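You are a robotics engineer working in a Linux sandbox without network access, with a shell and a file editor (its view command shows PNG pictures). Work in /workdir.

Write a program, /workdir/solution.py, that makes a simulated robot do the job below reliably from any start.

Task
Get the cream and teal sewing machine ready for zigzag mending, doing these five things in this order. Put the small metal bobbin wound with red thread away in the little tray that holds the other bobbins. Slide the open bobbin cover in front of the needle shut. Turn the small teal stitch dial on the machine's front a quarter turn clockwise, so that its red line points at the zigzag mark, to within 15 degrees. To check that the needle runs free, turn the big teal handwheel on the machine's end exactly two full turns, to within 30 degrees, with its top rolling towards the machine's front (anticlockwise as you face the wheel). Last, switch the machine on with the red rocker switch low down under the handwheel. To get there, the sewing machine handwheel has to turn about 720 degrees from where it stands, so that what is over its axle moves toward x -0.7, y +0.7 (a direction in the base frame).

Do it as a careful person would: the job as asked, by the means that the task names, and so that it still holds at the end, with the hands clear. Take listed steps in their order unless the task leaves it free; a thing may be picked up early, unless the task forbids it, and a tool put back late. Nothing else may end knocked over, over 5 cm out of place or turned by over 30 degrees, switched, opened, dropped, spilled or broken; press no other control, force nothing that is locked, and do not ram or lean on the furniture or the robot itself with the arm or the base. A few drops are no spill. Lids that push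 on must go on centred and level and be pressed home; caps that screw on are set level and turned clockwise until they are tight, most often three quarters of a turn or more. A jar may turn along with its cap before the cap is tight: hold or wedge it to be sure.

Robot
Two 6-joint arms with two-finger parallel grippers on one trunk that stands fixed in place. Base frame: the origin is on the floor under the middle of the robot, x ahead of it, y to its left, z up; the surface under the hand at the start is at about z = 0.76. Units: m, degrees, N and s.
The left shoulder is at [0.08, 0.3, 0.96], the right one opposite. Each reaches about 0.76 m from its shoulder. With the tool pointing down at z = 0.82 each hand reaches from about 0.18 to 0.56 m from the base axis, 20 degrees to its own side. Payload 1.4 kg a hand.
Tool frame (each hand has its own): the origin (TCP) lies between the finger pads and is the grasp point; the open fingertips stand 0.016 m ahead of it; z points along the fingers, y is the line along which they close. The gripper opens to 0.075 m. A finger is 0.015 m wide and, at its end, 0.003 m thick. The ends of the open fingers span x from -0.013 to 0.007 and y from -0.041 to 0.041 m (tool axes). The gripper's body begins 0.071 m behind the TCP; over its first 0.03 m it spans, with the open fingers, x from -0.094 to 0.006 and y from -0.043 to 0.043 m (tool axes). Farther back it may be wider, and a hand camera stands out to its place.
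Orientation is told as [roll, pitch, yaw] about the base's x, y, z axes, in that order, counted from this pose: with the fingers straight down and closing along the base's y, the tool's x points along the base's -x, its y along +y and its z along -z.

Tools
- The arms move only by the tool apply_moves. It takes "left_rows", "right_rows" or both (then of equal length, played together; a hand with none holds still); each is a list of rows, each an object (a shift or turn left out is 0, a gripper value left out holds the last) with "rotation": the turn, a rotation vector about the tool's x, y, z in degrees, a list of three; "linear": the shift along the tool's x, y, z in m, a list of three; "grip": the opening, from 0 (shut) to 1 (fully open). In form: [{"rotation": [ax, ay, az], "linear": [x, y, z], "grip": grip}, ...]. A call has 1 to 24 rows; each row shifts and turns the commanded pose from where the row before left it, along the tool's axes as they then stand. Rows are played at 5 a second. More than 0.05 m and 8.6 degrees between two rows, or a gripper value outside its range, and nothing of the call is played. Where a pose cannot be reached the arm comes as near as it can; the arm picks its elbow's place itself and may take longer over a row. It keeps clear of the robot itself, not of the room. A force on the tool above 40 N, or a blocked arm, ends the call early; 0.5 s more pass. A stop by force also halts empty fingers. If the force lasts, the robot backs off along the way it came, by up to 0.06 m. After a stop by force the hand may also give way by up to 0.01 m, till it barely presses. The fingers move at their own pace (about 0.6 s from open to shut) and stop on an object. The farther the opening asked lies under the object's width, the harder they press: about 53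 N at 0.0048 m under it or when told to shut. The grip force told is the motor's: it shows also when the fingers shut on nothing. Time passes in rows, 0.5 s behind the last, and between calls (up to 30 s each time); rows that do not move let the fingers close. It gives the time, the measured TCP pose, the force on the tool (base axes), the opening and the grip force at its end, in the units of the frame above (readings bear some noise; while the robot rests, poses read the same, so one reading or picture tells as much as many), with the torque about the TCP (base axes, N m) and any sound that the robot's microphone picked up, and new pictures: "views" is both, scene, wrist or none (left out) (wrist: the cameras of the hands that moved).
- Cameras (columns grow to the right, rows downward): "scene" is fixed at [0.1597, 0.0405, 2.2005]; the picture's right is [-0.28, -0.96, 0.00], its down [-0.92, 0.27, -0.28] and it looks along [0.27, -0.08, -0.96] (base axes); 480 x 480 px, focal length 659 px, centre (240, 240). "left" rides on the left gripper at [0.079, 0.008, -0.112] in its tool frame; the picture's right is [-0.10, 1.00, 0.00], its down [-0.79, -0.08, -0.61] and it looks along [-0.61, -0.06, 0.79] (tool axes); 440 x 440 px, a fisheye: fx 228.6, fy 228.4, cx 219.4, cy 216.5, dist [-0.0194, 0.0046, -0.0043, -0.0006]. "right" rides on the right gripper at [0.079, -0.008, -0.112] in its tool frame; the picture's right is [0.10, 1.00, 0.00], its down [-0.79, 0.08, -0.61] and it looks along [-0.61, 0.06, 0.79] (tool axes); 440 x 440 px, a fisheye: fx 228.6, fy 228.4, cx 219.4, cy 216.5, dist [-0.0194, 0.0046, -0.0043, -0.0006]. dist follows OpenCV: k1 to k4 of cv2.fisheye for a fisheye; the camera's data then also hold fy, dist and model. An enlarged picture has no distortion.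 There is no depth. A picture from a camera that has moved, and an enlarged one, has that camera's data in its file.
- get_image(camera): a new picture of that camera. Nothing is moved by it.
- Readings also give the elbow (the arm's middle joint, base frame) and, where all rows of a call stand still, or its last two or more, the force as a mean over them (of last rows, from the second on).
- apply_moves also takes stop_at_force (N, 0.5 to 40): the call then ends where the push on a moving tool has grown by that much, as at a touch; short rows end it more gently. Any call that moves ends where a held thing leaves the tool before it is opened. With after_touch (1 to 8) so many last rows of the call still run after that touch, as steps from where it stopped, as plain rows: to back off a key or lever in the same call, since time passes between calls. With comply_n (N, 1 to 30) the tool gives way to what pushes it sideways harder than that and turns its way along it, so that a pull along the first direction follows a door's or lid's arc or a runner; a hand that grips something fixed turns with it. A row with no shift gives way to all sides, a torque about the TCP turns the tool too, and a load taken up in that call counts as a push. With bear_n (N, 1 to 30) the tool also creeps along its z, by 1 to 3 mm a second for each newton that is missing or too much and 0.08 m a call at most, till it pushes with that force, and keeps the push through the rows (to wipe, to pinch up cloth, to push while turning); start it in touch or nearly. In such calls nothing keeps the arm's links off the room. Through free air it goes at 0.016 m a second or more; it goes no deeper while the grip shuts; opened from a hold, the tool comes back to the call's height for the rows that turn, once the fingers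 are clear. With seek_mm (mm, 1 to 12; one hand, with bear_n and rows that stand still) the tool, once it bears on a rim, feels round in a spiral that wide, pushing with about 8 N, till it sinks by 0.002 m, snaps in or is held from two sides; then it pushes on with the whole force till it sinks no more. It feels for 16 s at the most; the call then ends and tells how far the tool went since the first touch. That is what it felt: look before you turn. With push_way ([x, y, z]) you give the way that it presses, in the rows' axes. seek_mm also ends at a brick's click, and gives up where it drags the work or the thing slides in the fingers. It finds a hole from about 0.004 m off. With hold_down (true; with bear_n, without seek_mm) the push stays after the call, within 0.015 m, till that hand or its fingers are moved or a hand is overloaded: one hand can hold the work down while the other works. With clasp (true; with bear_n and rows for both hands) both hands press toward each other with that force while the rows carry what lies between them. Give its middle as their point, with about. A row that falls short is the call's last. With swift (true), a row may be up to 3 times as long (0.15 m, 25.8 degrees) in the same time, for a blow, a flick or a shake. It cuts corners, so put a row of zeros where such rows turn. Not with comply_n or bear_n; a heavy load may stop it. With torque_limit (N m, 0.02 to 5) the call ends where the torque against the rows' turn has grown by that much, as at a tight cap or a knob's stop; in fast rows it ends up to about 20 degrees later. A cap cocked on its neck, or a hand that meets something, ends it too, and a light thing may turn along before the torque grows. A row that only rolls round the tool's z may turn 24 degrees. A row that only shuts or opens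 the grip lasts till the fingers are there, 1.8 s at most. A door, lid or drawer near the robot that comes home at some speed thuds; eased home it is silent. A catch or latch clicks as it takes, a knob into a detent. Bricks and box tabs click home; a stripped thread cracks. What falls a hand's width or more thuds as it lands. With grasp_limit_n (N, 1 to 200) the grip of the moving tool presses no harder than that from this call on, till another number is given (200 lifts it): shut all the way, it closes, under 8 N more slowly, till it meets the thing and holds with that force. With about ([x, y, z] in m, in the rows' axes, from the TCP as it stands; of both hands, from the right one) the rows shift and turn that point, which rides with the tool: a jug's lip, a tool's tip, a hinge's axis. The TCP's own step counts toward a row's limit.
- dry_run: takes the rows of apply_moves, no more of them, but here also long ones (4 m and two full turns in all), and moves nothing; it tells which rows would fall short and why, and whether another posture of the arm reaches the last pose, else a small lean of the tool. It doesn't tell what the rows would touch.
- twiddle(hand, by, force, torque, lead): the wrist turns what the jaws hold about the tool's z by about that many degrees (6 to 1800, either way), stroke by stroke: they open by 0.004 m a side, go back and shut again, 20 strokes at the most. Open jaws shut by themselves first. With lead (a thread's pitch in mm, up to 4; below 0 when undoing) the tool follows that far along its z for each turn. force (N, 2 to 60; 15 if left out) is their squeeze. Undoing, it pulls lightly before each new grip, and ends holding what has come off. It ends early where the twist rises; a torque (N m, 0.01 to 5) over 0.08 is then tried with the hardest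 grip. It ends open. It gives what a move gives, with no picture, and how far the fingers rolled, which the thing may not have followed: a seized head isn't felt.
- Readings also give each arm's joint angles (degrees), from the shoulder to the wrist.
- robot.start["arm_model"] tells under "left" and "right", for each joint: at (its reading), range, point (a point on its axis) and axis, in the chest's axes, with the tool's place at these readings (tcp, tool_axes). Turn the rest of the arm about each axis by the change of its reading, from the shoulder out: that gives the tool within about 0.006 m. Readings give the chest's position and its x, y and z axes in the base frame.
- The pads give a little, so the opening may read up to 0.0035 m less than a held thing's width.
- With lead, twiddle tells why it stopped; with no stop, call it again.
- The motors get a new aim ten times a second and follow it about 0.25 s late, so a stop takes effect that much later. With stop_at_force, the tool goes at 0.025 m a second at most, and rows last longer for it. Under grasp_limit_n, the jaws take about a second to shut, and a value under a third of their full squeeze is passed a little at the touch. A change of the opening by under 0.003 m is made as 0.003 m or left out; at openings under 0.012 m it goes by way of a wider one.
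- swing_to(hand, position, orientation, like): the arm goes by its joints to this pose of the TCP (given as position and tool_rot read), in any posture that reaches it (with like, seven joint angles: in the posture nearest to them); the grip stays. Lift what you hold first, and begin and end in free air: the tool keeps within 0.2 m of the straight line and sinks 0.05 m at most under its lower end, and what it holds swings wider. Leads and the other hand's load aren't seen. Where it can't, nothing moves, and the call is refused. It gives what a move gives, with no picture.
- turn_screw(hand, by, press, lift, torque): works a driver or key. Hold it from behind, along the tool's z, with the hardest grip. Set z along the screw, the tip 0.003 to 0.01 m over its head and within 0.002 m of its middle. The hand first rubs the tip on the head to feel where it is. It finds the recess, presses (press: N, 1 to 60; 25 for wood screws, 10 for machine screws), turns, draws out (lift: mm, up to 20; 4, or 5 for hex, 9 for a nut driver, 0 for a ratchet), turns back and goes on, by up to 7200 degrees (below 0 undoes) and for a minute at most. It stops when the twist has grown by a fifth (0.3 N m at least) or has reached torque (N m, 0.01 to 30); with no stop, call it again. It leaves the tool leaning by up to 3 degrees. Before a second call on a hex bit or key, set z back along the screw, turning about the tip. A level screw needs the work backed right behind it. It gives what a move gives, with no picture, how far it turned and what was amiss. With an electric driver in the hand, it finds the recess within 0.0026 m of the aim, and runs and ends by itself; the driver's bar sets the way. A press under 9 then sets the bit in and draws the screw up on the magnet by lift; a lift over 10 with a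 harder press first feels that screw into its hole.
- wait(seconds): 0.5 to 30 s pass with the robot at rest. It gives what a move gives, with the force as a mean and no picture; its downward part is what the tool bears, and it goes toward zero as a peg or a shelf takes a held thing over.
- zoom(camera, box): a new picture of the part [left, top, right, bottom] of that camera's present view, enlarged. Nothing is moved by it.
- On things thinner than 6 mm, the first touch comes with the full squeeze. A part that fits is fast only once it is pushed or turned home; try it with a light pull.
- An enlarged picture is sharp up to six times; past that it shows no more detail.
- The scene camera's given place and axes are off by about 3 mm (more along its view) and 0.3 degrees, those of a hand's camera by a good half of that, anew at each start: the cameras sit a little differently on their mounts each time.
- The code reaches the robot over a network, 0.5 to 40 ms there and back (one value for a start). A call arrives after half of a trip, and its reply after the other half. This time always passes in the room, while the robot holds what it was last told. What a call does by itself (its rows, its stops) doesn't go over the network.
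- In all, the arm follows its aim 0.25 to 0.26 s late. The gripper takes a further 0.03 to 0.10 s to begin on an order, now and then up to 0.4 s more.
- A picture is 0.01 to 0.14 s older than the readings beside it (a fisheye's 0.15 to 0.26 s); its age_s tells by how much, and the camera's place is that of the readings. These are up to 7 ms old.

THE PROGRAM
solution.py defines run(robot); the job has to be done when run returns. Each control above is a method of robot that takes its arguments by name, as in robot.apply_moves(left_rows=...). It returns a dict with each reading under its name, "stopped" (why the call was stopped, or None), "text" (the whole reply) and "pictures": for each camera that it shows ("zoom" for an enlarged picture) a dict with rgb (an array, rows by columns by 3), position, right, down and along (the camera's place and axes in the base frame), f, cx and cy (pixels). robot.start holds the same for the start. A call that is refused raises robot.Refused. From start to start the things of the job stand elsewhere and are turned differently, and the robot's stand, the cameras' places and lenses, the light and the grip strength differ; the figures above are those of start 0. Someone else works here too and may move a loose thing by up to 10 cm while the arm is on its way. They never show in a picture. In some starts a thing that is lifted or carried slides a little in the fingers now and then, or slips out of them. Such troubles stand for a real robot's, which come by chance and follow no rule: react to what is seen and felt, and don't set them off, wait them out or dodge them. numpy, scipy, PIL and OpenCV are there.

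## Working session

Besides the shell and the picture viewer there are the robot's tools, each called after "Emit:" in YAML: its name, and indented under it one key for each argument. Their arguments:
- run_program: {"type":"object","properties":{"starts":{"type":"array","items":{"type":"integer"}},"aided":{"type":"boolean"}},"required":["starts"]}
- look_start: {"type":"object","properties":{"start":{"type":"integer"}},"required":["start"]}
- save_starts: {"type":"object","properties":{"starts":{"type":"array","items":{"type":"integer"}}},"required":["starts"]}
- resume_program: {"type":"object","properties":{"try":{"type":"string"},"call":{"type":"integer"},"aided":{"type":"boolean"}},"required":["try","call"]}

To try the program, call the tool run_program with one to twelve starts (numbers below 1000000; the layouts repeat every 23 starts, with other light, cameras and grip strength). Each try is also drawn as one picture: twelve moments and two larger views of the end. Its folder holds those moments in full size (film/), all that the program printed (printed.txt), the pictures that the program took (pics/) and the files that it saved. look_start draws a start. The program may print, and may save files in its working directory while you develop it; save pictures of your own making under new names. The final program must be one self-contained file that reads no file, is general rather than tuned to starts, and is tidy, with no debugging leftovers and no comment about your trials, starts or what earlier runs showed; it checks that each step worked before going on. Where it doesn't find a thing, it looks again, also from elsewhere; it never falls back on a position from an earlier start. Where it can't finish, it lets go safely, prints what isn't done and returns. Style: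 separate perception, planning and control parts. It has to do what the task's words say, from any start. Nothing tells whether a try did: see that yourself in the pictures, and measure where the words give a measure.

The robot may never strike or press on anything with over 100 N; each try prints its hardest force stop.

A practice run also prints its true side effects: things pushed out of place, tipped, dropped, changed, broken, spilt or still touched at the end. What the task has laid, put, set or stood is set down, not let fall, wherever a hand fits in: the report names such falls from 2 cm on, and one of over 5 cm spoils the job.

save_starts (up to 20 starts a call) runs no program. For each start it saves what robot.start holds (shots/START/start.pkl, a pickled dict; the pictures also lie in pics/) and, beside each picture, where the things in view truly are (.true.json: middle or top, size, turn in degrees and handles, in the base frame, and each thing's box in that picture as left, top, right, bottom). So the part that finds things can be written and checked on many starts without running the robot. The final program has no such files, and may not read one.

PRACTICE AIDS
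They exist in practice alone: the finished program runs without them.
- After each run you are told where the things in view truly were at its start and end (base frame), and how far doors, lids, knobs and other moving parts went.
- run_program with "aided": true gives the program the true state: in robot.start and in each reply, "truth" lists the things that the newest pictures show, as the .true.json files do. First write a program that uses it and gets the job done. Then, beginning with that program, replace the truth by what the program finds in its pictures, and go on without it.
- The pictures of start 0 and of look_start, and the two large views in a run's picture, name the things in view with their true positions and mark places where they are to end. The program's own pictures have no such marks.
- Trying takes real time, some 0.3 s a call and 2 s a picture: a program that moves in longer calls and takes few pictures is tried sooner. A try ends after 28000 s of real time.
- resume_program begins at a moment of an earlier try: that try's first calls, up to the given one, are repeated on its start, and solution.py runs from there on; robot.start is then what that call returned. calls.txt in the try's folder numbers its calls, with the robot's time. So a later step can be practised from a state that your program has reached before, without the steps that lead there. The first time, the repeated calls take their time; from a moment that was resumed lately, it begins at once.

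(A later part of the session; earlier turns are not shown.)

Emit:
run_program:
  starts: [407,546,870,1171,2322]

```text
start 407: the program ran to its end; ended at 687 s after 501 calls; force stops 0; side effects: none; picture: runs/025_start407/film.png
truly, at the start (base frame, m): bobbin middle [0.47, 0.237, 0.766], turned 105.0 degrees; bobbin tray top [0.47, 0.37, 0.763], turned 180.0 degrees; sewing machine bobbin cover middle [0.593, 0.34, 0.837], slid to 0.042 (shut 0.0, open 0.042); sewing machine stitch dial middle [0.64, 0.057, 0.96], turned to 0.0 degrees (shut 0.0, open 180.0); sewing machine handwheel middle [0.72, -0.012, 1.0], turned to -0.0 degrees (shut 0.0, open 360.0); sewing machine power switch middle [0.7, -0.004, 0.805], turned to -7.0 degrees (shut -7.0, open 7.0); bobbin middle [0.419, 0.35, 0.77], turned 90.0 degrees; bobbin middle [0.419, 0.39, 0.77], turned 90.0 degrees; bobbin middle [0.487, 0.35, 0.77], turned 90.0 degrees; bobbin middle [0.453, 0.39, 0.77], turned 90.0 degrees; bobbin tray middle [0.47, 0.37, 0.766], turned 180.0 degrees; bobbin middle [0.487, 0.39, 0.77], turned 90.0 degrees; bobbin middle [0.521, 0.35, 0.77], turned 90.0 degrees; thread spool middle [0.462, -0.17, 0.786], turned -180.0 degrees; bobbin middle [0.521, 0.39, 0.77], turned 90.0 degrees; thread spool middle [0.482, -0.12, 0.786], turned -180.0 degrees
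truly, at the end (base frame, m): bobbin middle [0.454, 0.361, 0.77], turned 102.0 degrees; bobbin tray top [0.474, 0.37, 0.763], turned -180.0 degrees; sewing machine bobbin cover middle [0.635, 0.34, 0.837], slid to 0.0 (shut 0.0, open 0.042); sewing machine stitch dial middle [0.64, 0.057, 0.96], turned to 90.0 degrees (shut 0.0, open 180.0); sewing machine handwheel middle [0.72, -0.012, 1.0], turned to 718.2 degrees (shut 0.0, open 360.0); sewing machine power switch middle [0.7, -0.004, 0.805], turned to 7.0 degrees (shut -7.0, open 7.0); bobbin middle [0.422, 0.39, 0.77], turned 90.0 degrees; bobbin middle [0.42, 0.35, 0.77], turned 90.0 degrees; bobbin middle [0.456, 0.39, 0.77], turned 90.0 degrees; bobbin tray middle [0.474, 0.37, 0.766], turned -180.0 degrees; bobbin middle [0.49, 0.39, 0.77], turned 90.0 degrees; bobbin middle [0.49, 0.35, 0.77], turned 90.0 degrees; bobbin middle [0.524, 0.39, 0.77], turned 90.0 degrees; bobbin middle [0.524, 0.35, 0.77], turned 90.0 degrees; thread spool middle [0.462, -0.17, 0.786], turned -180.0 degrees; sewing machine start button middle [0.662, 0.338, 0.95], slid to -0.0 (shut 0.0, open 0.002)
truly, parts that move: sewing machine bobbin cover slides from 0 (shut) to 42 (open) mm: 42 at the start, -0 to 42 on the way, 0 at the end; sewing machine stitch dial turns from 0 (shut) to 180 (open) degrees: 0 at the start, 0 to 90 on the way, 90 at the end; sewing machine handwheel turns from 0 (shut) to 360 (open) degrees: -0 at the start, -0.2 to 718.2 on the way, 718.2 at the end; sewing machine power switch turns from -7 (shut) to 7 (open) degrees: -7 at the start, -7 to 7 on the way, 7 at the end; sewing machine start button slides from 0 (shut) to 2 (open) mm: -0 at the start, -0 to -0 on the way, -0 at the end; sewing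 machine speed slider slides from 0 (shut) to 50 (open) mm: 0 at the start, 0 to 0 on the way, 0 at the end; sewing machine needle bar slides from 0 (shut) to 11 (open) mm: 0 at the start, 0 to 0.6 on the way, 0.6 at the end; sewing machine presser foot slides from 0 (shut) to 12 (open) mm: 12 at the start, 11.9 to 12 on the way, 11.9 at the end
Trying to turn the handwheel twice round: the right arm doesn't reach that far.
All done.

start 546: the program ran to its end; ended at 623 s after 437 calls; force stops 0; side effects: none; picture: runs/025_start546/film.png
truly, at the start (base frame, m): bobbin middle [0.677, 0.192, 0.766], turned -151.0 degrees; bobbin tray top [0.735, 0.283, 0.763], turned 135.0 degrees; sewing machine bobbin cover middle [0.801, 0.175, 0.837], slid to 0.042 (shut 0.0, open 0.042); sewing machine stitch dial middle [0.634, -0.059, 0.96], turned to 0.0 degrees (shut 0.0, open 180.0); sewing machine handwheel middle [0.642, -0.164, 1.0], turned to -0.0 degrees (shut 0.0, open 360.0); sewing machine power switch middle [0.633, -0.145, 0.805], turned to -7.0 degrees (shut -7.0, open 7.0); pin cushion middle [0.42, -0.219, 0.78]; folded top middle [0.578, -0.34, 0.836], turned -129.0 degrees; folded shirt middle [0.573, -0.343, 0.813], turned -128.0 degrees; folded jeans middle [0.573, -0.338, 0.78], turned -130.0 degrees; thread spool middle [0.348, -0.093, 0.786], turned 135.0 degrees; thread spool middle [0.397, -0.072, 0.786], turned 135.0 degrees; thread spool middle [0.419, -0.023, 0.786], turned 135.0 degrees; bobbin middle [0.685, 0.305, 0.77], turned 45.0 degrees; bobbin middle [0.713, 0.333, 0.77], turned 45.0 degrees; sewing desk right top drawer middle [0.484, -0.102, 0.623], slid to 0.0 (shut 0.0, open 0.343)
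truly, at the end (base frame, m): bobbin middle [0.719, 0.288, 0.77], turned -153.0 degrees; bobbin tray top [0.736, 0.283, 0.763], turned 135.0 degrees; sewing machine bobbin cover middle [0.831, 0.145, 0.837], slid to 0.0 (shut 0.0, open 0.042); sewing machine stitch dial middle [0.634, -0.059, 0.96], turned to 90.0 degrees (shut 0.0, open 180.0); sewing machine handwheel middle [0.642, -0.164, 1.0], turned to 718.4 degrees (shut 0.0, open 360.0); sewing machine power switch middle [0.633, -0.145, 0.805], turned to 7.0 degrees (shut -7.0, open 7.0); pin cushion middle [0.42, -0.219, 0.78]; folded top middle [0.578, -0.34, 0.836], turned -129.0 degrees; folded shirt middle [0.573, -0.343, 0.813], turned -128.0 degrees; folded jeans middle [0.573, -0.338, 0.78], turned -130.0 degrees; thread spool middle [0.348, -0.093, 0.786], turned 135.0 degrees; thread spool middle [0.397, -0.072, 0.786], turned 135.0 degrees; thread spool middle [0.419, -0.023, 0.786], turned 135.0 degrees
truly, parts that move: sewing machine bobbin cover slides from 0 (shut) to 42 (open) mm: 42 at the start, -0 to 42 on the way, 0 at the end; sewing machine stitch dial turns from 0 (shut) to 180 (open) degrees: 0 at the start, 0 to 90.5 on the way, 90 at the end; sewing machine handwheel turns from 0 (shut) to 360 (open) degrees: -0 at the start, -0.2 to 718.4 on the way, 718.4 at the end; sewing machine power switch turns from -7 (shut) to 7 (open) degrees: -7 at the start, -7 to 7 on the way, 7 at the end; sewing desk right top drawer slides from 0 (shut) to 343 (open) mm: 0 at the start, 0 to 0 on the way, 0 at the end; sewing machine speed slider slides from 0 (shut) to 50 (open) mm: 0 at the start, 0 to 0 on the way, 0 at the end; sewing machine start button slides from 0 (shut) to 2 (open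) mm: -0 at the start, -0 to -0 on the way, -0 at the end; sewing machine needle bar slides from 0 (shut) to 11 (open) mm: 0 at the start, 0 to 0.6 on the way, 0.6 at the end
All done.

start 870: the program ran to its end; ended at 528 s after 321 calls; force stops 0; side effects: none; picture: runs/025_start870/film.png
truly, at the start (base frame, m): bobbin middle [0.699, 0.214, 0.766], turned -37.0 degrees; bobbin tray top [0.735, 0.283, 0.763], turned 135.0 degrees; sewing machine bobbin cover middle [0.801, 0.175, 0.837], slid to 0.042 (shut 0.0, open 0.042); sewing machine stitch dial middle [0.634, -0.059, 0.96], turned to 0.0 degrees (shut 0.0, open 180.0); sewing machine handwheel middle [0.642, -0.164, 1.0], turned to -0.0 degrees (shut 0.0, open 360.0); sewing machine power switch middle [0.633, -0.145, 0.805], turned to -7.0 degrees (shut -7.0, open 7.0); pin cushion middle [0.42, -0.219, 0.78]; folded top middle [0.578, -0.34, 0.836], turned -129.0 degrees; folded shirt middle [0.573, -0.343, 0.813], turned -128.0 degrees; folded jeans middle [0.573, -0.338, 0.78], turned -130.0 degrees; thread spool middle [0.348, -0.093, 0.786], turned 135.0 degrees; thread spool middle [0.397, -0.072, 0.786], turned 135.0 degrees; thread spool middle [0.419, -0.023, 0.786], turned 135.0 degrees; bobbin middle [0.685, 0.305, 0.77], turned 45.0 degrees; sewing desk right top drawer middle [0.484, -0.102, 0.623], slid to 0.0 (shut 0.0, open 0.343); bobbin middle [0.713, 0.333, 0.77], turned 45.0 degrees
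truly, at the end (base frame, m): bobbin middle [0.725, 0.29, 0.77], turned -37.0 degrees; bobbin tray top [0.735, 0.283, 0.763], turned 135.0 degrees; sewing machine bobbin cover middle [0.827, 0.149, 0.837], slid to 0.0049 (shut 0.0, open 0.042); sewing machine stitch dial middle [0.634, -0.059, 0.96], turned to 0.0 degrees (shut 0.0, open 180.0); sewing machine handwheel middle [0.642, -0.164, 1.0], turned to 0.0 degrees (shut 0.0, open 360.0); sewing machine power switch middle [0.633, -0.145, 0.805], turned to -7.0 degrees (shut -7.0, open 7.0); pin cushion middle [0.42, -0.219, 0.78]; folded top middle [0.578, -0.34, 0.836], turned -129.0 degrees; folded shirt middle [0.573, -0.343, 0.813], turned -128.0 degrees; folded jeans middle [0.573, -0.338, 0.78], turned -130.0 degrees; thread spool middle [0.348, -0.093, 0.786], turned 135.0 degrees; thread spool middle [0.397, -0.072, 0.786], turned 135.0 degrees
truly, parts that move: sewing machine bobbin cover slides from 0 (shut) to 42 (open) mm: 42 at the start, 4.9 to 42 on the way, 4.9 at the end; sewing machine stitch dial turns from 0 (shut) to 180 (open) degrees: 0 at the start, 0 to 0 on the way, 0 at the end; sewing machine handwheel turns from 0 (shut) to 360 (open) degrees: -0 at the start, -0 to -0 on the way, 0 at the end; sewing machine power switch turns from -7 (shut) to 7 (open) degrees: -7 at the start, -7 to -7 on the way, -7 at the end; sewing desk right top drawer slides from 0 (shut) to 343 (open) mm: 0 at the start, 0 to 0 on the way, 0 at the end; sewing machine speed slider slides from 0 (shut) to 50 (open) mm: 0 at the start, 0 to 0 on the way, 0 at the end; sewing machine start button slides from 0 (shut) to 2 (open) mm: -0 at the start, -0 to -0 on the way, -0 at the end; sewing machine presser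 foot slides from 0 (shut) to 12 (open) mm: 12 at the start, 11.9 to 12 on the way, 11.9 at the end
Trying to slide the bobbin cover shut: the cover isn't quite shut.
Trying to slide the bobbin cover shut: the left arm doesn't reach that far.
Trying to slide the bobbin cover shut: the left arm doesn't reach that far.
Trying to slide the bobbin cover shut: lost sight of the tab.
Trying to slide the bobbin cover shut: the left arm doesn't reach that far.
Trying to slide the bobbin cover shut: the left arm doesn't reach that far.
Trying to slide the bobbin cover shut: the left arm doesn't reach that far.
Trying to slide the bobbin cover shut: the left arm doesn't reach that far.
Not done: slide the bobbin cover shut; set the dial to zigzag; turn the handwheel twice round; switch the machine on.

start 1171: the program ran to its end; ended at 693 s after 506 calls; force stops 0; side effects: none; picture: runs/025_start1171/film.png
truly, at the start (base frame, m): bobbin middle [0.443, 0.195, 0.766], turned 89.0 degrees; bobbin tray top [0.42, 0.32, 0.763], turned 180.0 degrees; sewing machine bobbin cover middle [0.543, 0.29, 0.837], slid to 0.042 (shut 0.0, open 0.042); sewing machine stitch dial middle [0.59, 0.007, 0.96], turned to 0.0 degrees (shut 0.0, open 180.0); sewing machine handwheel middle [0.67, -0.062, 1.0], turned to -0.0 degrees (shut 0.0, open 360.0); sewing machine power switch middle [0.65, -0.054, 0.805], turned to -7.0 degrees (shut -7.0, open 7.0); bobbin middle [0.369, 0.3, 0.77], turned 90.0 degrees; bobbin middle [0.403, 0.34, 0.77], turned 90.0 degrees; bobbin middle [0.437, 0.3, 0.77], turned 90.0 degrees; bobbin middle [0.369, 0.34, 0.77], turned 90.0 degrees; bobbin tray middle [0.42, 0.32, 0.766], turned 180.0 degrees; thread spool middle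 [0.412, -0.22, 0.786], turned -180.0 degrees; bobbin middle [0.437, 0.34, 0.77], turned 90.0 degrees; bobbin middle [0.471, 0.3, 0.77], turned 90.0 degrees; bobbin middle [0.471, 0.34, 0.77], turned 90.0 degrees; thread spool middle [0.432, -0.17, 0.786], turned -180.0 degrees
truly, at the end (base frame, m): bobbin middle [0.407, 0.311, 0.77], turned 90.0 degrees; bobbin tray top [0.42, 0.32, 0.763], turned 180.0 degrees; sewing machine bobbin cover middle [0.585, 0.29, 0.837], slid to 0.0 (shut 0.0, open 0.042); sewing machine stitch dial middle [0.59, 0.007, 0.96], turned to 90.0 degrees (shut 0.0, open 180.0); sewing machine handwheel middle [0.67, -0.062, 1.0], turned to 722.5 degrees (shut 0.0, open 360.0); sewing machine power switch middle [0.65, -0.054, 0.805], turned to 7.0 degrees (shut -7.0, open 7.0); bobbin middle [0.369, 0.34, 0.77], turned 90.0 degrees; bobbin middle [0.369, 0.3, 0.77], turned 90.0 degrees; bobbin middle [0.403, 0.34, 0.77], turned 90.0 degrees; bobbin middle [0.437, 0.34, 0.77], turned 90.0 degrees; bobbin tray middle [0.42, 0.32, 0.766], turned 180.0 degrees; thread spool middle [0.412, -0.22, 0.786], turned -180.0 degrees; bobbin middle [0.437, 0.3, 0.77], turned 90.0 degrees; bobbin middle [0.471, 0.34, 0.77], turned 90.0 degrees; bobbin middle [0.471, 0.3, 0.77], turned 90.0 degrees; sewing machine start button middle [0.612, 0.288, 0.95], slid to -0.0 (shut 0.0, open 0.002)
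truly, parts that move: sewing machine bobbin cover slides from 0 (shut) to 42 (open) mm: 42 at the start, -0 to 42 on the way, 0 at the end; sewing machine stitch dial turns from 0 (shut) to 180 (open) degrees: 0 at the start, 0 to 90.2 on the way, 90 at the end; sewing machine handwheel turns from 0 (shut) to 360 (open) degrees: -0 at the start, -0 to 722.5 on the way, 722.5 at the end; sewing machine power switch turns from -7 (shut) to 7 (open) degrees: -7 at the start, -7 to 7 on the way, 7 at the end; sewing machine start button slides from 0 (shut) to 2 (open) mm: -0 at the start, -0 to -0 on the way, -0 at the end; sewing machine speed slider slides from 0 (shut) to 50 (open) mm: 0 at the start, 0 to 0 on the way, 0 at the end; sewing machine needle bar slides from 0 (shut) to 11 (open) mm: 0 at the start, 0 to 0.6 on the way, 0.6 at the end; sewing machine presser foot slides from 0 (shut) to 12 (open) mm: 12 at the start, 11.9 to 12 on the way, 11.9 at the end
Trying to turn the handwheel twice round: the fingers catch on the wheel.
All done.

start 2322: the program ran to its end; ended at 946 s after 690 calls; force stops 0; side effects: none; picture: runs/025_start2322/film.png
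truly, at the start (base frame, m): bobbin middle [0.494, 0.183, 0.766], turned 67.0 degrees; bobbin tray top [0.47, 0.27, 0.763], turned 180.0 degrees; sewing machine bobbin cover middle [0.593, 0.24, 0.837], slid to 0.042 (shut 0.0, open 0.042); sewing machine stitch dial middle [0.64, -0.043, 0.96], turned to 0.0 degrees (shut 0.0, open 180.0); sewing machine handwheel middle [0.72, -0.112, 1.0], turned to -0.0 degrees (shut 0.0, open 360.0); sewing machine power switch middle [0.7, -0.104, 0.805], turned to -7.0 degrees (shut -7.0, open 7.0); thread spool middle [0.462, -0.27, 0.786], turned -180.0 degrees; bobbin middle [0.419, 0.29, 0.77], turned 90.0 degrees; bobbin middle [0.419, 0.25, 0.77], turned 90.0 degrees; bobbin middle [0.453, 0.29, 0.77], turned 90.0 degrees; bobbin tray middle [0.47, 0.27, 0.766], turned 180.0 degrees; bobbin middle [0.487, 0.29, 0.77], turned 90.0 degrees; thread spool middle [0.482, -0.22, 0.786], turned -180.0 degrees; bobbin middle [0.487, 0.25, 0.77], turned 90.0 degrees; bobbin middle [0.521, 0.29, 0.77], turned 90.0 degrees; thread spool middle [0.462, -0.17, 0.786], turned -180.0 degrees
truly, at the end (base frame, m): bobbin middle [0.45, 0.26, 0.77], turned 60.0 degrees; bobbin tray top [0.472, 0.27, 0.763], turned -180.0 degrees; sewing machine bobbin cover middle [0.635, 0.24, 0.837], slid to 0.0 (shut 0.0, open 0.042); sewing machine stitch dial middle [0.64, -0.043, 0.96], turned to 90.0 degrees (shut 0.0, open 180.0); sewing machine handwheel middle [0.72, -0.111, 1.0], turned to 726.7 degrees (shut 0.0, open 360.0); sewing machine power switch middle [0.7, -0.104, 0.805], turned to 7.0 degrees (shut -7.0, open 7.0); thread spool middle [0.462, -0.27, 0.786], turned -180.0 degrees; bobbin middle [0.421, 0.29, 0.77], turned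 90.0 degrees; bobbin middle [0.411, 0.251, 0.77], turned 95.0 degrees; bobbin middle [0.455, 0.29, 0.77], turned 90.0 degrees; thread spool middle [0.482, -0.22, 0.786], turned -180.0 degrees; bobbin middle [0.489, 0.29, 0.77], turned 90.0 degrees; bobbin tray middle [0.472, 0.27, 0.766], turned -180.0 degrees; thread spool middle [0.462, -0.17, 0.786], turned -180.0 degrees; bobbin middle [0.489, 0.25, 0.77], turned 90.0 degrees; bobbin middle [0.523, 0.29, 0.77], turned 90.0 degrees
truly, parts that move: sewing machine bobbin cover slides from 0 (shut) to 42 (open) mm: 42 at the start, -0 to 42 on the way, 0 at the end; sewing machine stitch dial turns from 0 (shut) to 180 (open) degrees: 0 at the start, 0 to 90 on the way, 90 at the end; sewing machine handwheel turns from 0 (shut) to 360 (open) degrees: -0 at the start, -0 to 726.7 on the way, 726.7 at the end; sewing machine power switch turns from -7 (shut) to 7 (open) degrees: -7 at the start, -7 to 7 on the way, 7 at the end; sewing machine start button slides from 0 (shut) to 2 (open) mm: -0 at the start, -0 to -0 on the way, -0 at the end; sewing machine speed slider slides from 0 (shut) to 50 (open) mm: 0 at the start, 0 to 0 on the way, 0 at the end; sewing machine needle bar slides from 0 (shut) to 11 (open) mm: 0 at the start, 0 to 0.6 on the way, 0.6 at the end; sewing machine presser foot slides from 0 (shut) to 12 (open) mm: 12 at the start, 11.9 to 12 on the way, 11.9 at the end
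Trying to switch the machine on: stopped in row 6 (right hand): the arm was blocked (hand on something outside); the commanded pose is now the measured one.
Trying to switch the machine on: stopped in row 7 (right hand): the arm was blocked (hand on something outside); the commanded pose is now the measured one.
Trying to switch the machine on: stopped in row 6 (right hand): the arm was blocked (hand on something outside); the commanded pose is now the measured one.
Trying to switch the machine on: stopped in row 6 (right hand): the arm was blocked (hand on something outside); the commanded pose is now the measured one.
Trying to switch the machine on: stopped in row 6 (right hand): the arm was blocked (hand on something outside); the commanded pose is now the measured one.
All done.
```

```bash
cd /workdir && cat src/e_control.py
```

```text
# --------------------------------------------------------------------------------------
# Control
# --------------------------------------------------------------------------------------

FINGERS_DOWN = np.diag([-1.0, 1.0, -1.0])
JOINT_LAG = vec(0.15, 0.6, 0.45, 0.4, 0.18, 0.28)  # degrees by which friction holds joints back
JOINT_STIFFNESS = vec(80, 80, 80, 15, 15, 15)  # N m for a radian
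LINK_GIVE = 0.0003  # metres for a newton, which the readings don't show
MOST_PUSH = 30.0
LOST = (0.01,) * 3 + (3.5,) * 3  # how far the hand may be from its reading before a sighting


class Trouble(Exception):
    """A step can't go on as planned."""


class NoWay(Trouble):
    """An arm can't get to a pose, and hasn't moved."""


class Stopped(Trouble):
    """The robot ended a move early."""


class Rig:
    """The robot and its latest readings."""

    def __init__(self, robot):
        self.robot, self.reading, self.clicks = robot, robot.start, 0
        self.gains = {name: colour_gains(data) for name, data in robot.start["pictures"].items()}
        self.arms = [Arm(self, "left", -1), Arm(self, "right", 1)]

    def call(self, control, **arguments):
        try:
            return getattr(self.robot, control)(**arguments)
        except self.robot.Refused as refusal:
            raise Trouble(f"the robot refused {control}: {refusal}") from refusal

    def move(self, control, **arguments):
        self.reading = self.call(control, **arguments)
        self.clicks += "click" in str(self.reading.get("heard"))
        return self.reading["stopped"]

    def arms_by(self, point):
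        """The arms, the one nearer to a point first."""
        return sorted(self.arms, key=lambda arm: norm(arm.chain.root - arm.model.station(point)))

    def make_way_for(self, arm):
        for other in self.arms:
            if other is not arm:
                other.park()

    def picture(self, camera, carrier=None, box=None):
        if box is None:
            data, grain = self.call("get_image", camera=camera)["pictures"][camera], 1.0
        else:
            data, grain = self.call("zoom", camera=camera, box=box)["pictures"]["zoom"], 1.5
        return Picture(data, self.gains[camera], carrier, grain)


class Arm:
    """One arm with its hand and camera. Poses are true ones in the machine frame."""

    def __init__(self, rig, name, sign):
        self.rig, self.name, self.model = rig, name, ArmModel(sign)
        self.chain, self.aim = self.model.chain, self.joints
        self.rest = self.chain.joints(Pose((0.3, -0.38 * sign, 1.04), aimed(0, 60)))
        self.sighted, self.view = None, []
        self.lens = Picture(rig.reading["pictures"][name], carrier=self.reported)
        self.mount_error = mount_error(self.lens, self.gap)

    def read(self, what):
        return self.rig.reading[f"{self.name}_{what}"]

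    @property
    def reported(self):
        turn = Rotation.from_euler("xyz", self.read("tool_rot"), degrees=True).as_matrix()
        return Pose(self.read("position"), turn @ FINGERS_DOWN)

    @property
    def joints(self):
        return np.delete(np.array(self.read("joint angles"), float), 2)

    @property
    def gap(self):
        return self.read("finger_gap")

    @property
    def pose(self):
        return self.model.true_pose(self.reported)

    @property
    def tip(self):
        return self.pose(TIP)

    def posture(self, pose, within=0.015):
        """The joint readings at which the hand has this pose."""
        q = np.clip(self.model.joints(pose), JOINT_LOW + 1, JOINT_HIGH - 1)
        if norm(self.model.pose(q).p - pose.p) > within:
            raise NoWay(f"the {self.name} arm doesn't reach that far")
        return q

    def play(self, aims, grip=None, rest=1, **options):
        """Commands joint angles, a row each."""
        rows, poses = [], [self.chain.pose(q) for q in [self.aim, *aims]]
        for start, end in zip(poses, poses[1:]):
            steps = [start] + line(start, end, 0.045, 8.0)
            for step in (a.inverse @ b for a, b in zip(steps, steps[1:])):
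                rows.append({"linear": step.p.tolist(), "rotation": rotvec(step.R).tolist()})
        rows += [{"linear": [0, 0, 0]} for _ in range(rest)]
        if grip is not None:
            rows[0]["grip"] = float(np.clip(grip / FULL_GAP, 0, 1))
        for k in range(0, len(rows), 24):
            options[f"{self.name}_rows"] = rows[k:k + 24]
            reason = self.rig.move("apply_moves", **options)
            if reason:
                self.aim = self.joints
                raise Stopped(reason)
        self.aim = [self.aim, *aims][-1]

    def follow(self, path, grip=None):
        """Runs through postures, each joint's command leading by what its friction takes."""
        aims, last = [], self.joints
        lead = np.clip(self.aim - last, -JOINT_LAG, JOINT_LAG)
        for q in path:
            lead = np.clip(lead + 5 * (q - last), -JOINT_LAG, JOINT_LAG)
            aims.append(q + lead)
            last = q
        self.play(aims, grip)

    def trace(self, poses):
        self.follow([self.posture(pose) for pose in poses])

    def ease(self, aim):
        """Changes the command slowly enough for the arm not to swing."""
        self.play(joint_line(self.aim, aim, 0.8, least=3))

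    def settle(self, pose, tolerance=0.0012, tries=4):
        """Takes up what the joints still lack of a pose."""
        target = self.posture(pose)
        for _ in range(tries):
            if norm(self.tip - pose(TIP)) < tolerance:
                break
            lack, lead = target - self.joints, self.aim - self.joints
            way = np.sign(lack)
            aim = target + way * np.clip(way * lead, 0.7 * JOINT_LAG, 3 * JOINT_LAG + 1)
            self.ease(np.where(np.abs(lack) > 0.07, aim, self.aim))

    def step_to(self, pose):
        """Shifts each joint's command by what the joint lacks of a pose nearby."""
        self.ease(self.aim + self.posture(pose) - self.joints)

    def creep(self, pose):
        """Moves along a line in short steps, each making up for what the last one lacked."""
        for stage in line(self.pose, pose, 0.012):
            self.step_to(stage)
            debug('  C', ((self.tip - stage(TIP)) * 1e3).round(1), self.joints[2].round())

    def glide(self, pose, step=0.01, tolerance=0.0012):
        """Moves the hand along a straight line through free air."""
        self.trace(line(self.pose, pose, step))
        self.settle(pose, tolerance)

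    def travel(self, pose, gap=None):
        """Moves the hand to a pose, round whatever is in the way, and sets the gap as it leaves."""
        path = self.model.path(self.joints, self.posture(pose, 0.04),
                               self.gap if gap is None else gap)
        if path is None:
            raise NoWay(f"no free way for the {self.name} arm")
        self.follow(path, gap)
        slack = 2 * JOINT_LAG + 0.5
        self.aim = np.clip(self.aim, self.joints - slack, self.joints + slack)

    def park(self):
        if np.abs(self.joints - self.rest).max() > 10:
            self.travel(self.model.pose(self.rest))

    def grip(self, gap, **options):
        with contextlib.suppress(Stopped):
            self.play([], gap, **options)

    def look(self, focus, half=75):
        """Comes to rest, then takes the camera's whole view and an enlarged one round a point."""
        self.rig.move("wait", seconds=0.8)
        boxes = None, self.lens.box_round(self.pose, focus, half)
        self.view = [self.rig.picture(self.name, self.reported, box) for box in boxes]
        for picture in self.view:
            picture.mount = self.mount_error @ picture.mount
            picture.hide_hand(self.gap)
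        return self.view

    @property
    def carrier(self):
        """The hand as believed, the less surely the farther it went since it last sighted."""
        way = np.inf if self.sighted is None else np.abs(self.joints - self.sighted).max()
        return Thing([], self.pose, tuple(np.multiply(LOST, min(1.0, 0.2 + way / 80))))

    def learn(self, fit):
        """Takes the hand's true pose from a fit."""
        read = self.model.station.inverse @ self.reported
        self.model.error = read.twist_to(fit.pose(fit.carrier))
        self.sighted = self.joints

    def sight(self, focus, names=(), things=(), half=75):
        """Looks at the machine and corrects the hand's pose; None if the parts aren't found."""
        fit = Fit(self.look(focus, half), self.carrier, [make_machine(), *things])
        doubt = min(1.0, max(body.slack[0] for body in fit.bodies) / LOST[0])
        fit.search(round(30 * doubt) + 4)
        debug('  V', names, fit.sees(*names), fit.support(), round(doubt, 2), fit.state.round(1))
        if not fit.sees(*names):
            return None
        self.learn(fit)
        return fit

    def tour(self, focus, facing, distance=0.2, gap=None):
        """Yields at one viewpoint after another, leaving out those that it can't get to."""
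        for pose in viewpoints(self.model, self.joints, focus, facing, distance):
            with contextlib.suppress(NoWay):
                self.travel(pose, gap)
                yield pose

    def inspect(self, focus, facing, measure, what):
        """Looks from one place after another until a measurement comes of it."""
        for _ in self.tour(focus, facing):
            result = measure()
            if result is not None:
                return result
        raise Trouble(f"can't make out {what}")

    def find_bearings(self):
        """Makes the first sighting from where much of the machine is in view."""
        if self.sighted is None:
            focus = vec(-0.06, np.clip(self.pose.p[1], 0.06, 0.3), 0.9)
            self.inspect(focus, unit((-1, 0, 0.5)), lambda: self.sight(focus, ["head", "dial"]),
                         "the machine")

    def line_up(self, pose, focus, names, things=()):
        """Gets close to a pose by sight, looking again after any larger correction."""
        for _ in range(3):
            if not self.sight(focus, names, things):
                raise Trouble(f"lost sight of the {names[0]}")
            miss = norm(self.tip - pose(TIP))
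            self.glide(pose, tolerance=0.004)
            if miss < 0.012:
                return
        raise Trouble(f"can't line up with the {names[0]}")

    def press(self, pose, force, lead, pace):
        """Aims the joints past a pose by what it takes for the fingertips to exert a force."""
        q = self.posture(pose.shifted(LINK_GIVE * force))
        force = self.model.station.R @ force
        jacobian = self.chain.jacobian(q)
        torques = (np.degrees(jacobian[:3].T @ force)
                   + jacobian[3:].T @ np.cross(self.chain.pose(q).R @ TIP, force))
        aim = q + lead + np.degrees(torques / JOINT_STIFFNESS)
        self.play(joint_line(self.aim, aim, pace), rest=2)

    def run_up(self, pose, way):
        """Nears a pose in steps, so that each joint's lead settles to what its friction takes."""
        self.trace([pose.shifted(way * (way @ (self.tip - pose(TIP)) + 0.003))])
        for along in np.linspace(way @ (self.tip - pose(TIP)), -0.003, 6)[1:]:
            self.step_to(pose.shifted(way * along))
            debug('  R', ((self.tip - pose(TIP)) * 1e3).round(1), (self.aim - self.joints).round(1))

    def slide_in(self, pose, way, depth):
        """Covers the last `depth` to a pose without forcing; tells whether it got there."""
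        self.run_up(pose.shifted(-way * depth), way)
        lead = self.aim - self.joints
        self.play([self.posture(step) + lead for step in line(self.pose, pose, 0.004)])
        debug('  S', ((self.tip - pose(TIP)) * 1e3).round(1))
        return way @ (pose(TIP) - self.tip) < 0.007

    def push(self, pose, way, travel, surplus):
        """Pushes along a way, harder while it sticks, up to a click or `surplus` N at its end."""
        force, limit, clicks = 0.0, MOST_PUSH, self.rig.clicks
        self.run_up(pose, way)
        gone, lead = way @ (self.tip - pose(TIP)), self.aim - self.joints
        for _ in range(60):
            before, step = gone, 0.004 if 0 < gone < travel - 0.01 else 0.002
            self.press(pose.shifted(way * (gone + step)), way * force, lead, 0.3)
            gone = way @ (self.tip - pose(TIP)) - LINK_GIVE * force
            debug('  N', round(force,1), ((self.tip - pose(TIP)) * 1e3).round(1))
            if self.rig.clicks > clicks or force >= limit or gone > travel + 0.008:
                break
            if gone > 0.7 * travel:
                limit = min(limit, 1.25 * force + surplus)
            stuck = np.clip(1 - (gone - before) / step, -1, 1)
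            force = np.clip(force + stuck * (1.2 + 0.15 * force), 0.0, limit)
        self.press(pose.shifted(way * (gone - 0.008)), way * 0.0, 0.0, 1.0)
```

```bash
cd /workdir && cat src/f_job.py
```

```text
# --------------------------------------------------------------------------------------
# The job
# --------------------------------------------------------------------------------------

class Step:
    """A part of the job. `do` may be called again after trouble, and ends with its own check."""
    title = ""

    def __init__(self, rig):
        self.rig, self.arm = rig, None

    def use(self, arm):
        self.rig.make_way_for(arm)
        self.arm = arm

    def choose(self, point, plan, attempt):
        """One of the options that `plan` gives the nearest arm that has any, by turns."""
        for arm in self.rig.arms_by(point):
            options = plan(arm.model)
            if options:
                self.use(arm)
                return options[attempt % len(options)]
        raise Trouble("it is out of reach")


class PushStep(Step):
    """A step that pushes a part of the machine with the shut fingertips."""

    def __init__(self, rig):
        super().__init__(rig)
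        self.way_out = None

    def poke(self, pose, way, travel, surplus, name, things=()):
        arm, point = self.arm, pose(TIP)
        stand_off, start = push_approach(pose, way)
        arm.travel(stand_off, 0)
        self.way_out = stand_off
        arm.line_up(stand_off, point, [name], things)
        arm.glide(start, tolerance=0.006)
        arm.line_up(start, point, [name], things)
        arm.push(pose, way, travel, surplus)
        arm.trace(line(arm.pose, start))
        self.let_go()

    def let_go(self):
        if self.way_out:
            self.arm.trace(line(self.arm.pose, self.way_out))
            self.way_out = None


class StowBobbin(Step):
    """Finds the bobbin and a free place in the tray, and carries it there low over the desk."""
    title = "put the red bobbin in the tray"
    SEARCH = [(-0.22, 0.28), (-0.2, 0.12), (-0.22, 0.45), (-0.34, 0.28), (-0.34, 0.1), (-0.2, 0.0)]
    GAP, HOVER, CARRY = 0.035, 0.05, DESK + 0.037

    def __init__(self, rig):
        super().__init__(rig)
        self.tray = self.foot = self.taken_at = None
        self.disturbed = False

    def find_bobbin(self, near, within):
        """The bobbin's foot in the arm's latest view, or None."""
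        foot = locate_bobbin(self.arm.view, self.arm.pose, near, within, self.disturbed)  # DEBUG
        debug(' bobbin', foot if foot is None else (foot * 1e3).round(1), (self.arm.model.error[:3] * 1e3).round(1), self.arm.model.error[3:].round(1))
        return foot  # DEBUG
        return locate_bobbin(self.arm.view, self.arm.pose, near, within, self.disturbed)

    def search(self):
        """Looks over the desk, from place to place, until it has seen the tray and the bobbin."""
        tray = foot = None
        places = [vec(x, y, DESK) for x, y in self.SEARCH]
        for focus in places if self.foot is None else [self.foot] + places:
            self.use(self.rig.arms_by(focus)[0])
            arm = self.arm
            arm.find_bearings()
            for _ in itertools.islice(arm.tour(focus, unit((-0.5, 0, 1)), 0.22, FULL_GAP), 2):
                arm.sight(focus, half=100)
                tray = tray or locate_tray(arm.view, arm.pose)
                foot = self.find_bobbin(focus, 0.3) if foot is None else foot
                if tray and foot is not None:
                    self.tray, self.foot = tray, foot
                    return
        raise Trouble("can't find the bobbin" if tray else "can't find the tray")

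    def stowed(self):
        return np.all(np.abs(self.tray.inverse(self.foot)[:2]) < TRAY_INNER_HALF - 0.004)

    def sight_tray(self, focus, slack, half=75):
        tray = make_tray(self.tray, slack)
        fit = self.arm.sight(focus, ["tray"], [tray], half)
        if fit:
            self.tray = fit.pose(tray)
        return fit

    def measure_spot(self):
        if not self.sight_tray(self.tray(Z * TRAY_FLOOR), 0.004, 100):
            return None
        spot, room = free_spot(self.arm.view[-1], self.arm.pose, self.tray)
        debug(' spot', (spot * 1e3).round(1), round(room * 1e3, 1), (self.tray.p * 1e3).round(1))
        return spot if room > BOBBIN_RADIUS + 0.003 else None

    def close_in(self, R, offset, tolerance):
        """Brings the fingers by sight to some offset from the bobbin."""
        arm = self.arm
        arm.glide(pinch_at(self.foot + offset, R))
        for _ in range(4):
            arm.sight(self.foot, things=[make_tray(self.tray, 0.0015)], half=60)
            foot = self.find_bobbin(self.foot, 0.035)
            if foot is None:
                raise Trouble("the bobbin is no longer where it was")
            self.foot, pose = foot, pinch_at(foot + offset, R)
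            miss = norm(arm.tip - pose(TIP))
            arm.glide(pose)
            if miss < tolerance:
                return
        raise Trouble("can't line up with the bobbin")

    def pick(self, R):
        """Comes down by sight, the last bit along the fingers so as not to land on the rim."""
        arm = self.arm
        arm.travel(pinch_at(self.foot + Z * self.HOVER, R), self.GAP)
        self.close_in(R, Z * self.HOVER, 0.015)
        self.close_in(R, R @ Z / R[2, 2] * 0.012, 0.005)
        self.disturbed = True
        arm.glide(pinch_at(self.foot, R), 0.005)
        arm.grip(0, grasp_limit_n=25)
        debug(' gap', arm.gap, ((arm.tip - pinch_at(self.foot, R)(TIP)) * 1e3).round(1))
        self.check_hold()
        self.taken_at = arm.pose

    def holds(self):
        return 0.007 < self.arm.gap < 2 * BOBBIN_RADIUS + 0.004

    def check_hold(self):
        if not self.holds():
            raise Trouble("the bobbin isn't between the fingers")

    def holding_at(self, foot):
        return self.taken_at.shifted(foot - self.foot)

    def carry_over(self, place):
        """Lifts the bobbin just clear of the tray and what is in it, and takes it over a place."""
        arm, above = self.arm, self.holding_at(vec(*place[:2], self.CARRY))
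        lack = above.p[2] - arm.pose.p[2]
        if lack > 0.006:
            arm.glide(arm.pose.shifted(Z * lack), 0.005, 0.003)
        arm.creep(above)
        self.check_hold()

    def place(self, spot):
        arm = self.arm
        for _ in range(3):
            self.carry_over(self.tray(spot))
            if not any(self.sight_tray(self.tray(spot), slack) for slack in (0.0015, 0.008)):
                raise Trouble("the tray is no longer where it was")
            down = self.holding_at(self.tray(spot))
            debug(' over', ((arm.tip - down(TIP)) * 1e3).round(1), arm.gap)
            if norm((arm.tip - down(TIP))[:2]) < 0.004:
                break
        arm.glide(down.shifted(Z * 0.012), 0.005)
        arm.glide(down.shifted(Z * 0.002), 0.003)
        arm.trace(line(arm.pose, down.shifted(Z * -0.001), 0.002))
        debug(' down', ((arm.tip - down(TIP)) * 1e3).round(1), arm.gap)
        if arm.pose.p[2] > down.p[2] + 0.007:
            raise Trouble("the bobbin doesn't get down to the tray's floor")
        self.foot = self.tray(spot)
        self.release()

    def release(self):
        arm, self.taken_at = self.arm, None
        arm.grip(max(arm.gap + 0.007, 2 * BOBBIN_RADIUS + 0.005), rest=3)
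        arm.trace(line(arm.pose, arm.pose.shifted(Z * self.HOVER), 0.006))

    def do(self, attempt):
        if self.taken_at:
            self.let_go()
        self.search()
        if self.stowed():
            return
        spot = self.arm.inspect(self.tray(Z * TRAY_FLOOR), Z, self.measure_spot,
                                "a free place in the tray")
        R = self.choose(self.foot, lambda model: pinching_axes(
            model, self.foot, self.tray(spot), self.tray, self.GAP), attempt // 2)
        self.arm.find_bearings()
        self.pick(R)
        self.place(spot)
        self.search()
        if not self.stowed():
            raise Trouble("the bobbin isn't in the tray")

    def let_go(self):
        """Sets the bobbin back where it was taken from, if it is still held, and opens."""
        arm = self.arm
        if self.taken_at:
            arm.grip(0, rest=5)
        if self.taken_at and self.holds():
            self.carry_over(self.foot)
            arm.glide(self.taken_at, 0.004, 0.002)
        if arm:
            self.release()


class ShutCover(PushStep):
    """Pushes the cover home by its tab, and measures by sight how far it is still open."""
    title = "slide the bobbin cover shut"
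    SHUT = 0.002

    def measure(self):
        cover = make_cover(COVER_TRAVEL / 2, COVER_TRAVEL / 2)
        fit = self.arm.sight(TAB_SHUT - X * COVER_TRAVEL / 3, ["tab"], [cover], 85)
        debug(' cover', fit and round(-fit.pose(cover).p[0] * 1e3, 1), fit and fit.support("plate"))
        return -fit.pose(cover).p[0] if fit and fit.sees("plate") else None

    def opening(self):
        return self.arm.inspect(TAB_SHUT, unit((-1, 0, 1.2)), self.measure, "the cover")

    def do(self, attempt):
        self.use(self.rig.arms_by(TAB_SHUT)[0])
        opening = self.opening()
        if opening < self.SHUT:
            return
        point = TAB_SHUT - X * opening
        pose = self.choose(point, lambda model: pushing_poses(
            model, point, X, opening, "cover"), attempt // 2)
        self.poke(pose, X, opening, 2 + 6 * attempt, "tab", [make_cover(opening, 0.001)])
        if self.opening() > self.SHUT:
            raise Trouble("the cover isn't quite shut")


class TurnKnob(Step):
    """Turns a knob in strokes, and keeps count of its angle by the mark on its face."""
    BATCH = 240.0

    def __init__(self, rig, title, knob, goal, tolerance, from_top):
        super().__init__(rig)
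        self.title, self.knob, self.goal, self.tolerance = title, knob, goal, tolerance
        self.grip, self.mark = None, 0.0 if from_top else None
        self.turned = self.uncounted = 0.0

    def read_mark(self):
        fit = self.arm.sight(self.knob.face, [self.knob.name])
        return fit and mark_angle(fit.pictures[-1], self.arm.pose, self.knob)

    def count(self):
        mark = self.arm.inspect(self.knob.face, -self.knob.inward, self.read_mark,
                                f"the mark on the {self.knob.name}")
        if self.mark is not None:
            self.turned += self.uncounted / 2 + wrap(mark - self.mark - self.uncounted / 2)
        debug('count', round(self.turned, 1), round(self.uncounted, 1), self.rig.reading['clock'])
        self.mark, self.uncounted = mark, 0.0

    def take_hold(self, angle):
        """Slides the open fingers over the knob, anew if one catches on its edge, and shuts."""
        arm, knob = self.arm, self.knob
        hold, stand_off = self.grip.pose(angle), self.grip.pose(angle, STAND_OFF)
        arm.travel(stand_off, FULL_GAP)
        for _ in range(4):
            arm.line_up(stand_off, knob.face, [knob.name])
            if arm.slide_in(hold, knob.inward, knob.height - 0.005):
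                break
            arm.trace(line(arm.pose, stand_off))
        else:
            raise Trouble(f"the fingers catch on the {knob.name}")
        arm.settle(hold, 0.002)
        before = arm.tip  # DEBUG
        arm.grip(0, grasp_limit_n=25)
        debug(' hold', arm.gap, ((before - hold(TIP)) * 1e3).round(1), ((arm.tip - before) * 1e3).round(1))
        if abs(arm.gap - knob.width) > 0.005:
            raise Trouble(f"the fingers missed the {knob.name}")

    def stroke(self, size):
        """Turns in short steps, each from where the knob holds the hand."""
        arm, first, steps = self.arm, self.arm.pose, math.ceil(abs(size) / 16)
        self.uncounted += size
        for k in range(1, steps + 1):
            step = size * k / steps - first.twist_to(arm.pose)[3:] @ self.knob.axis
            arm.trace([self.grip.turned(arm.pose, step * share) for share in (1 / 3, 2 / 3, 1)])

    def turn(self, lack):
        """Turns by what is lacking if one stroke does that, or else by a countable part of it."""
        grip, span = self.grip, self.grip.last - self.grip.first
        by = lack if abs(lack) <= span else min(0.85 * lack, self.BATCH)
        strokes = math.ceil(abs(by) / span)
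        size = by / strokes
        for _ in range(strokes):
            self.take_hold((grip.first + grip.last - size) / 2)
            self.stroke(size)
            self.let_go()

    def do(self, attempt):
        options = [(cost, arm, grip) for arm in self.rig.arms
                   for cost, grip in knob_grips(arm.model, self.knob)]
        if not options:
            raise Trouble(f"the {self.knob.name} is out of reach")
        options.sort(key=lambda option: option[0])
        _, arm, self.grip = options[attempt // 2 % len(options)]
        debug(arm.name, self.grip.tilt, self.grip.first, self.grip.last)
        self.use(arm)
        self.count()
        for _ in range(8):
            lack = self.goal - self.turned
            if abs(lack) < self.tolerance:
                return
            self.turn(lack)
            self.count()
        raise Trouble(f"the {self.knob.name} doesn't follow the hand")

    def let_go(self):
        """Opens, and leaves the knob along its axis so as not to drag it round."""
        arm = self.arm
        if arm:
            arm.grip(FULL_GAP)
            if norm(arm.tip - self.knob.face) < STAND_OFF:
                arm.trace(line(arm.pose, arm.pose.shifted(-self.knob.inward * STAND_OFF)))


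class SwitchOn(PushStep):
    """Presses the top of the rocker, and checks that the display lights up."""
    title = "switch the machine on"

    def measure(self):
        arm = self.arm
        fit = arm.sight(np.mean(DISPLAY, axis=0), ["dial"], half=50)
        return fit and display_lit(fit.pictures[-1], arm.pose)

    def is_on(self):
        return self.arm.inspect(np.mean(DISPLAY, axis=0), -X, self.measure, "the display")

    def do(self, attempt):
        pose = self.choose(SWITCH_TOP, lambda model: pushing_poses(
            model, SWITCH_TOP, Y, 0), attempt // 2)
        if attempt and self.is_on():
            return
        self.poke(pose, Y, 0.002, MOST_PUSH, "switch")
        if not self.is_on():
            raise Trouble("the display stays dark")


def find_machine(rig):
    """The machine's pose, from the first view that shows it well enough."""
    def views():
        yield Picture(rig.robot.start["pictures"]["scene"], rig.gains["scene"])
        for arm in rig.arms:
            lookout = Pose(arm.chain.root + (0.2, -0.08 * arm.chain.sign, 0.35), aimed(0, 65))
            arm.follow(joint_line(arm.joints, arm.chain.joints(lookout)))
        for camera in ("scene", "left", "right"):
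            yield rig.picture(camera)

    for arm in rig.arms:
        arm.trace(line(arm.pose, arm.pose.shifted(0.08 * Z), 0.025))
    for picture in views():
        station = locate_machine([picture], guess_machine(picture))
        if station:
            return station
    raise Trouble("can't find the sewing machine")


def carry_out(step, attempts=8):
    """Tries a step until its check passes; gives the last trouble if it never does."""
    for attempt in range(attempts):
        try:
            step.do(attempt)
            debug('done', step.title, step.rig.reading['clock'])
            return None
        except Trouble as trouble:
            print(f"Trying to {step.title}: {trouble}.")
            last = trouble
        with contextlib.suppress(Trouble):
            step.let_go()
    return last


def run(robot):
    rig = Rig(robot)
    steps = [StowBobbin(rig), ShutCover(rig),
             TurnKnob(rig, "set the dial to zigzag", DIAL, 90, 7, from_top=True),
             TurnKnob(rig, "turn the handwheel twice round", WHEEL, 720, 12, from_top=False),
             SwitchOn(rig)]
    try:
        station = find_machine(rig)
        for arm in rig.arms:
            arm.model.station = station
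        while steps and not carry_out(steps[0]):
            steps.pop(0)
        for arm in rig.arms:
            arm.park()
    except Trouble as trouble:
        print(f"Stopped: {trouble}.")
    print("Not done: " + "; ".join(step.title for step in steps) + "." if steps else "All done.")
```

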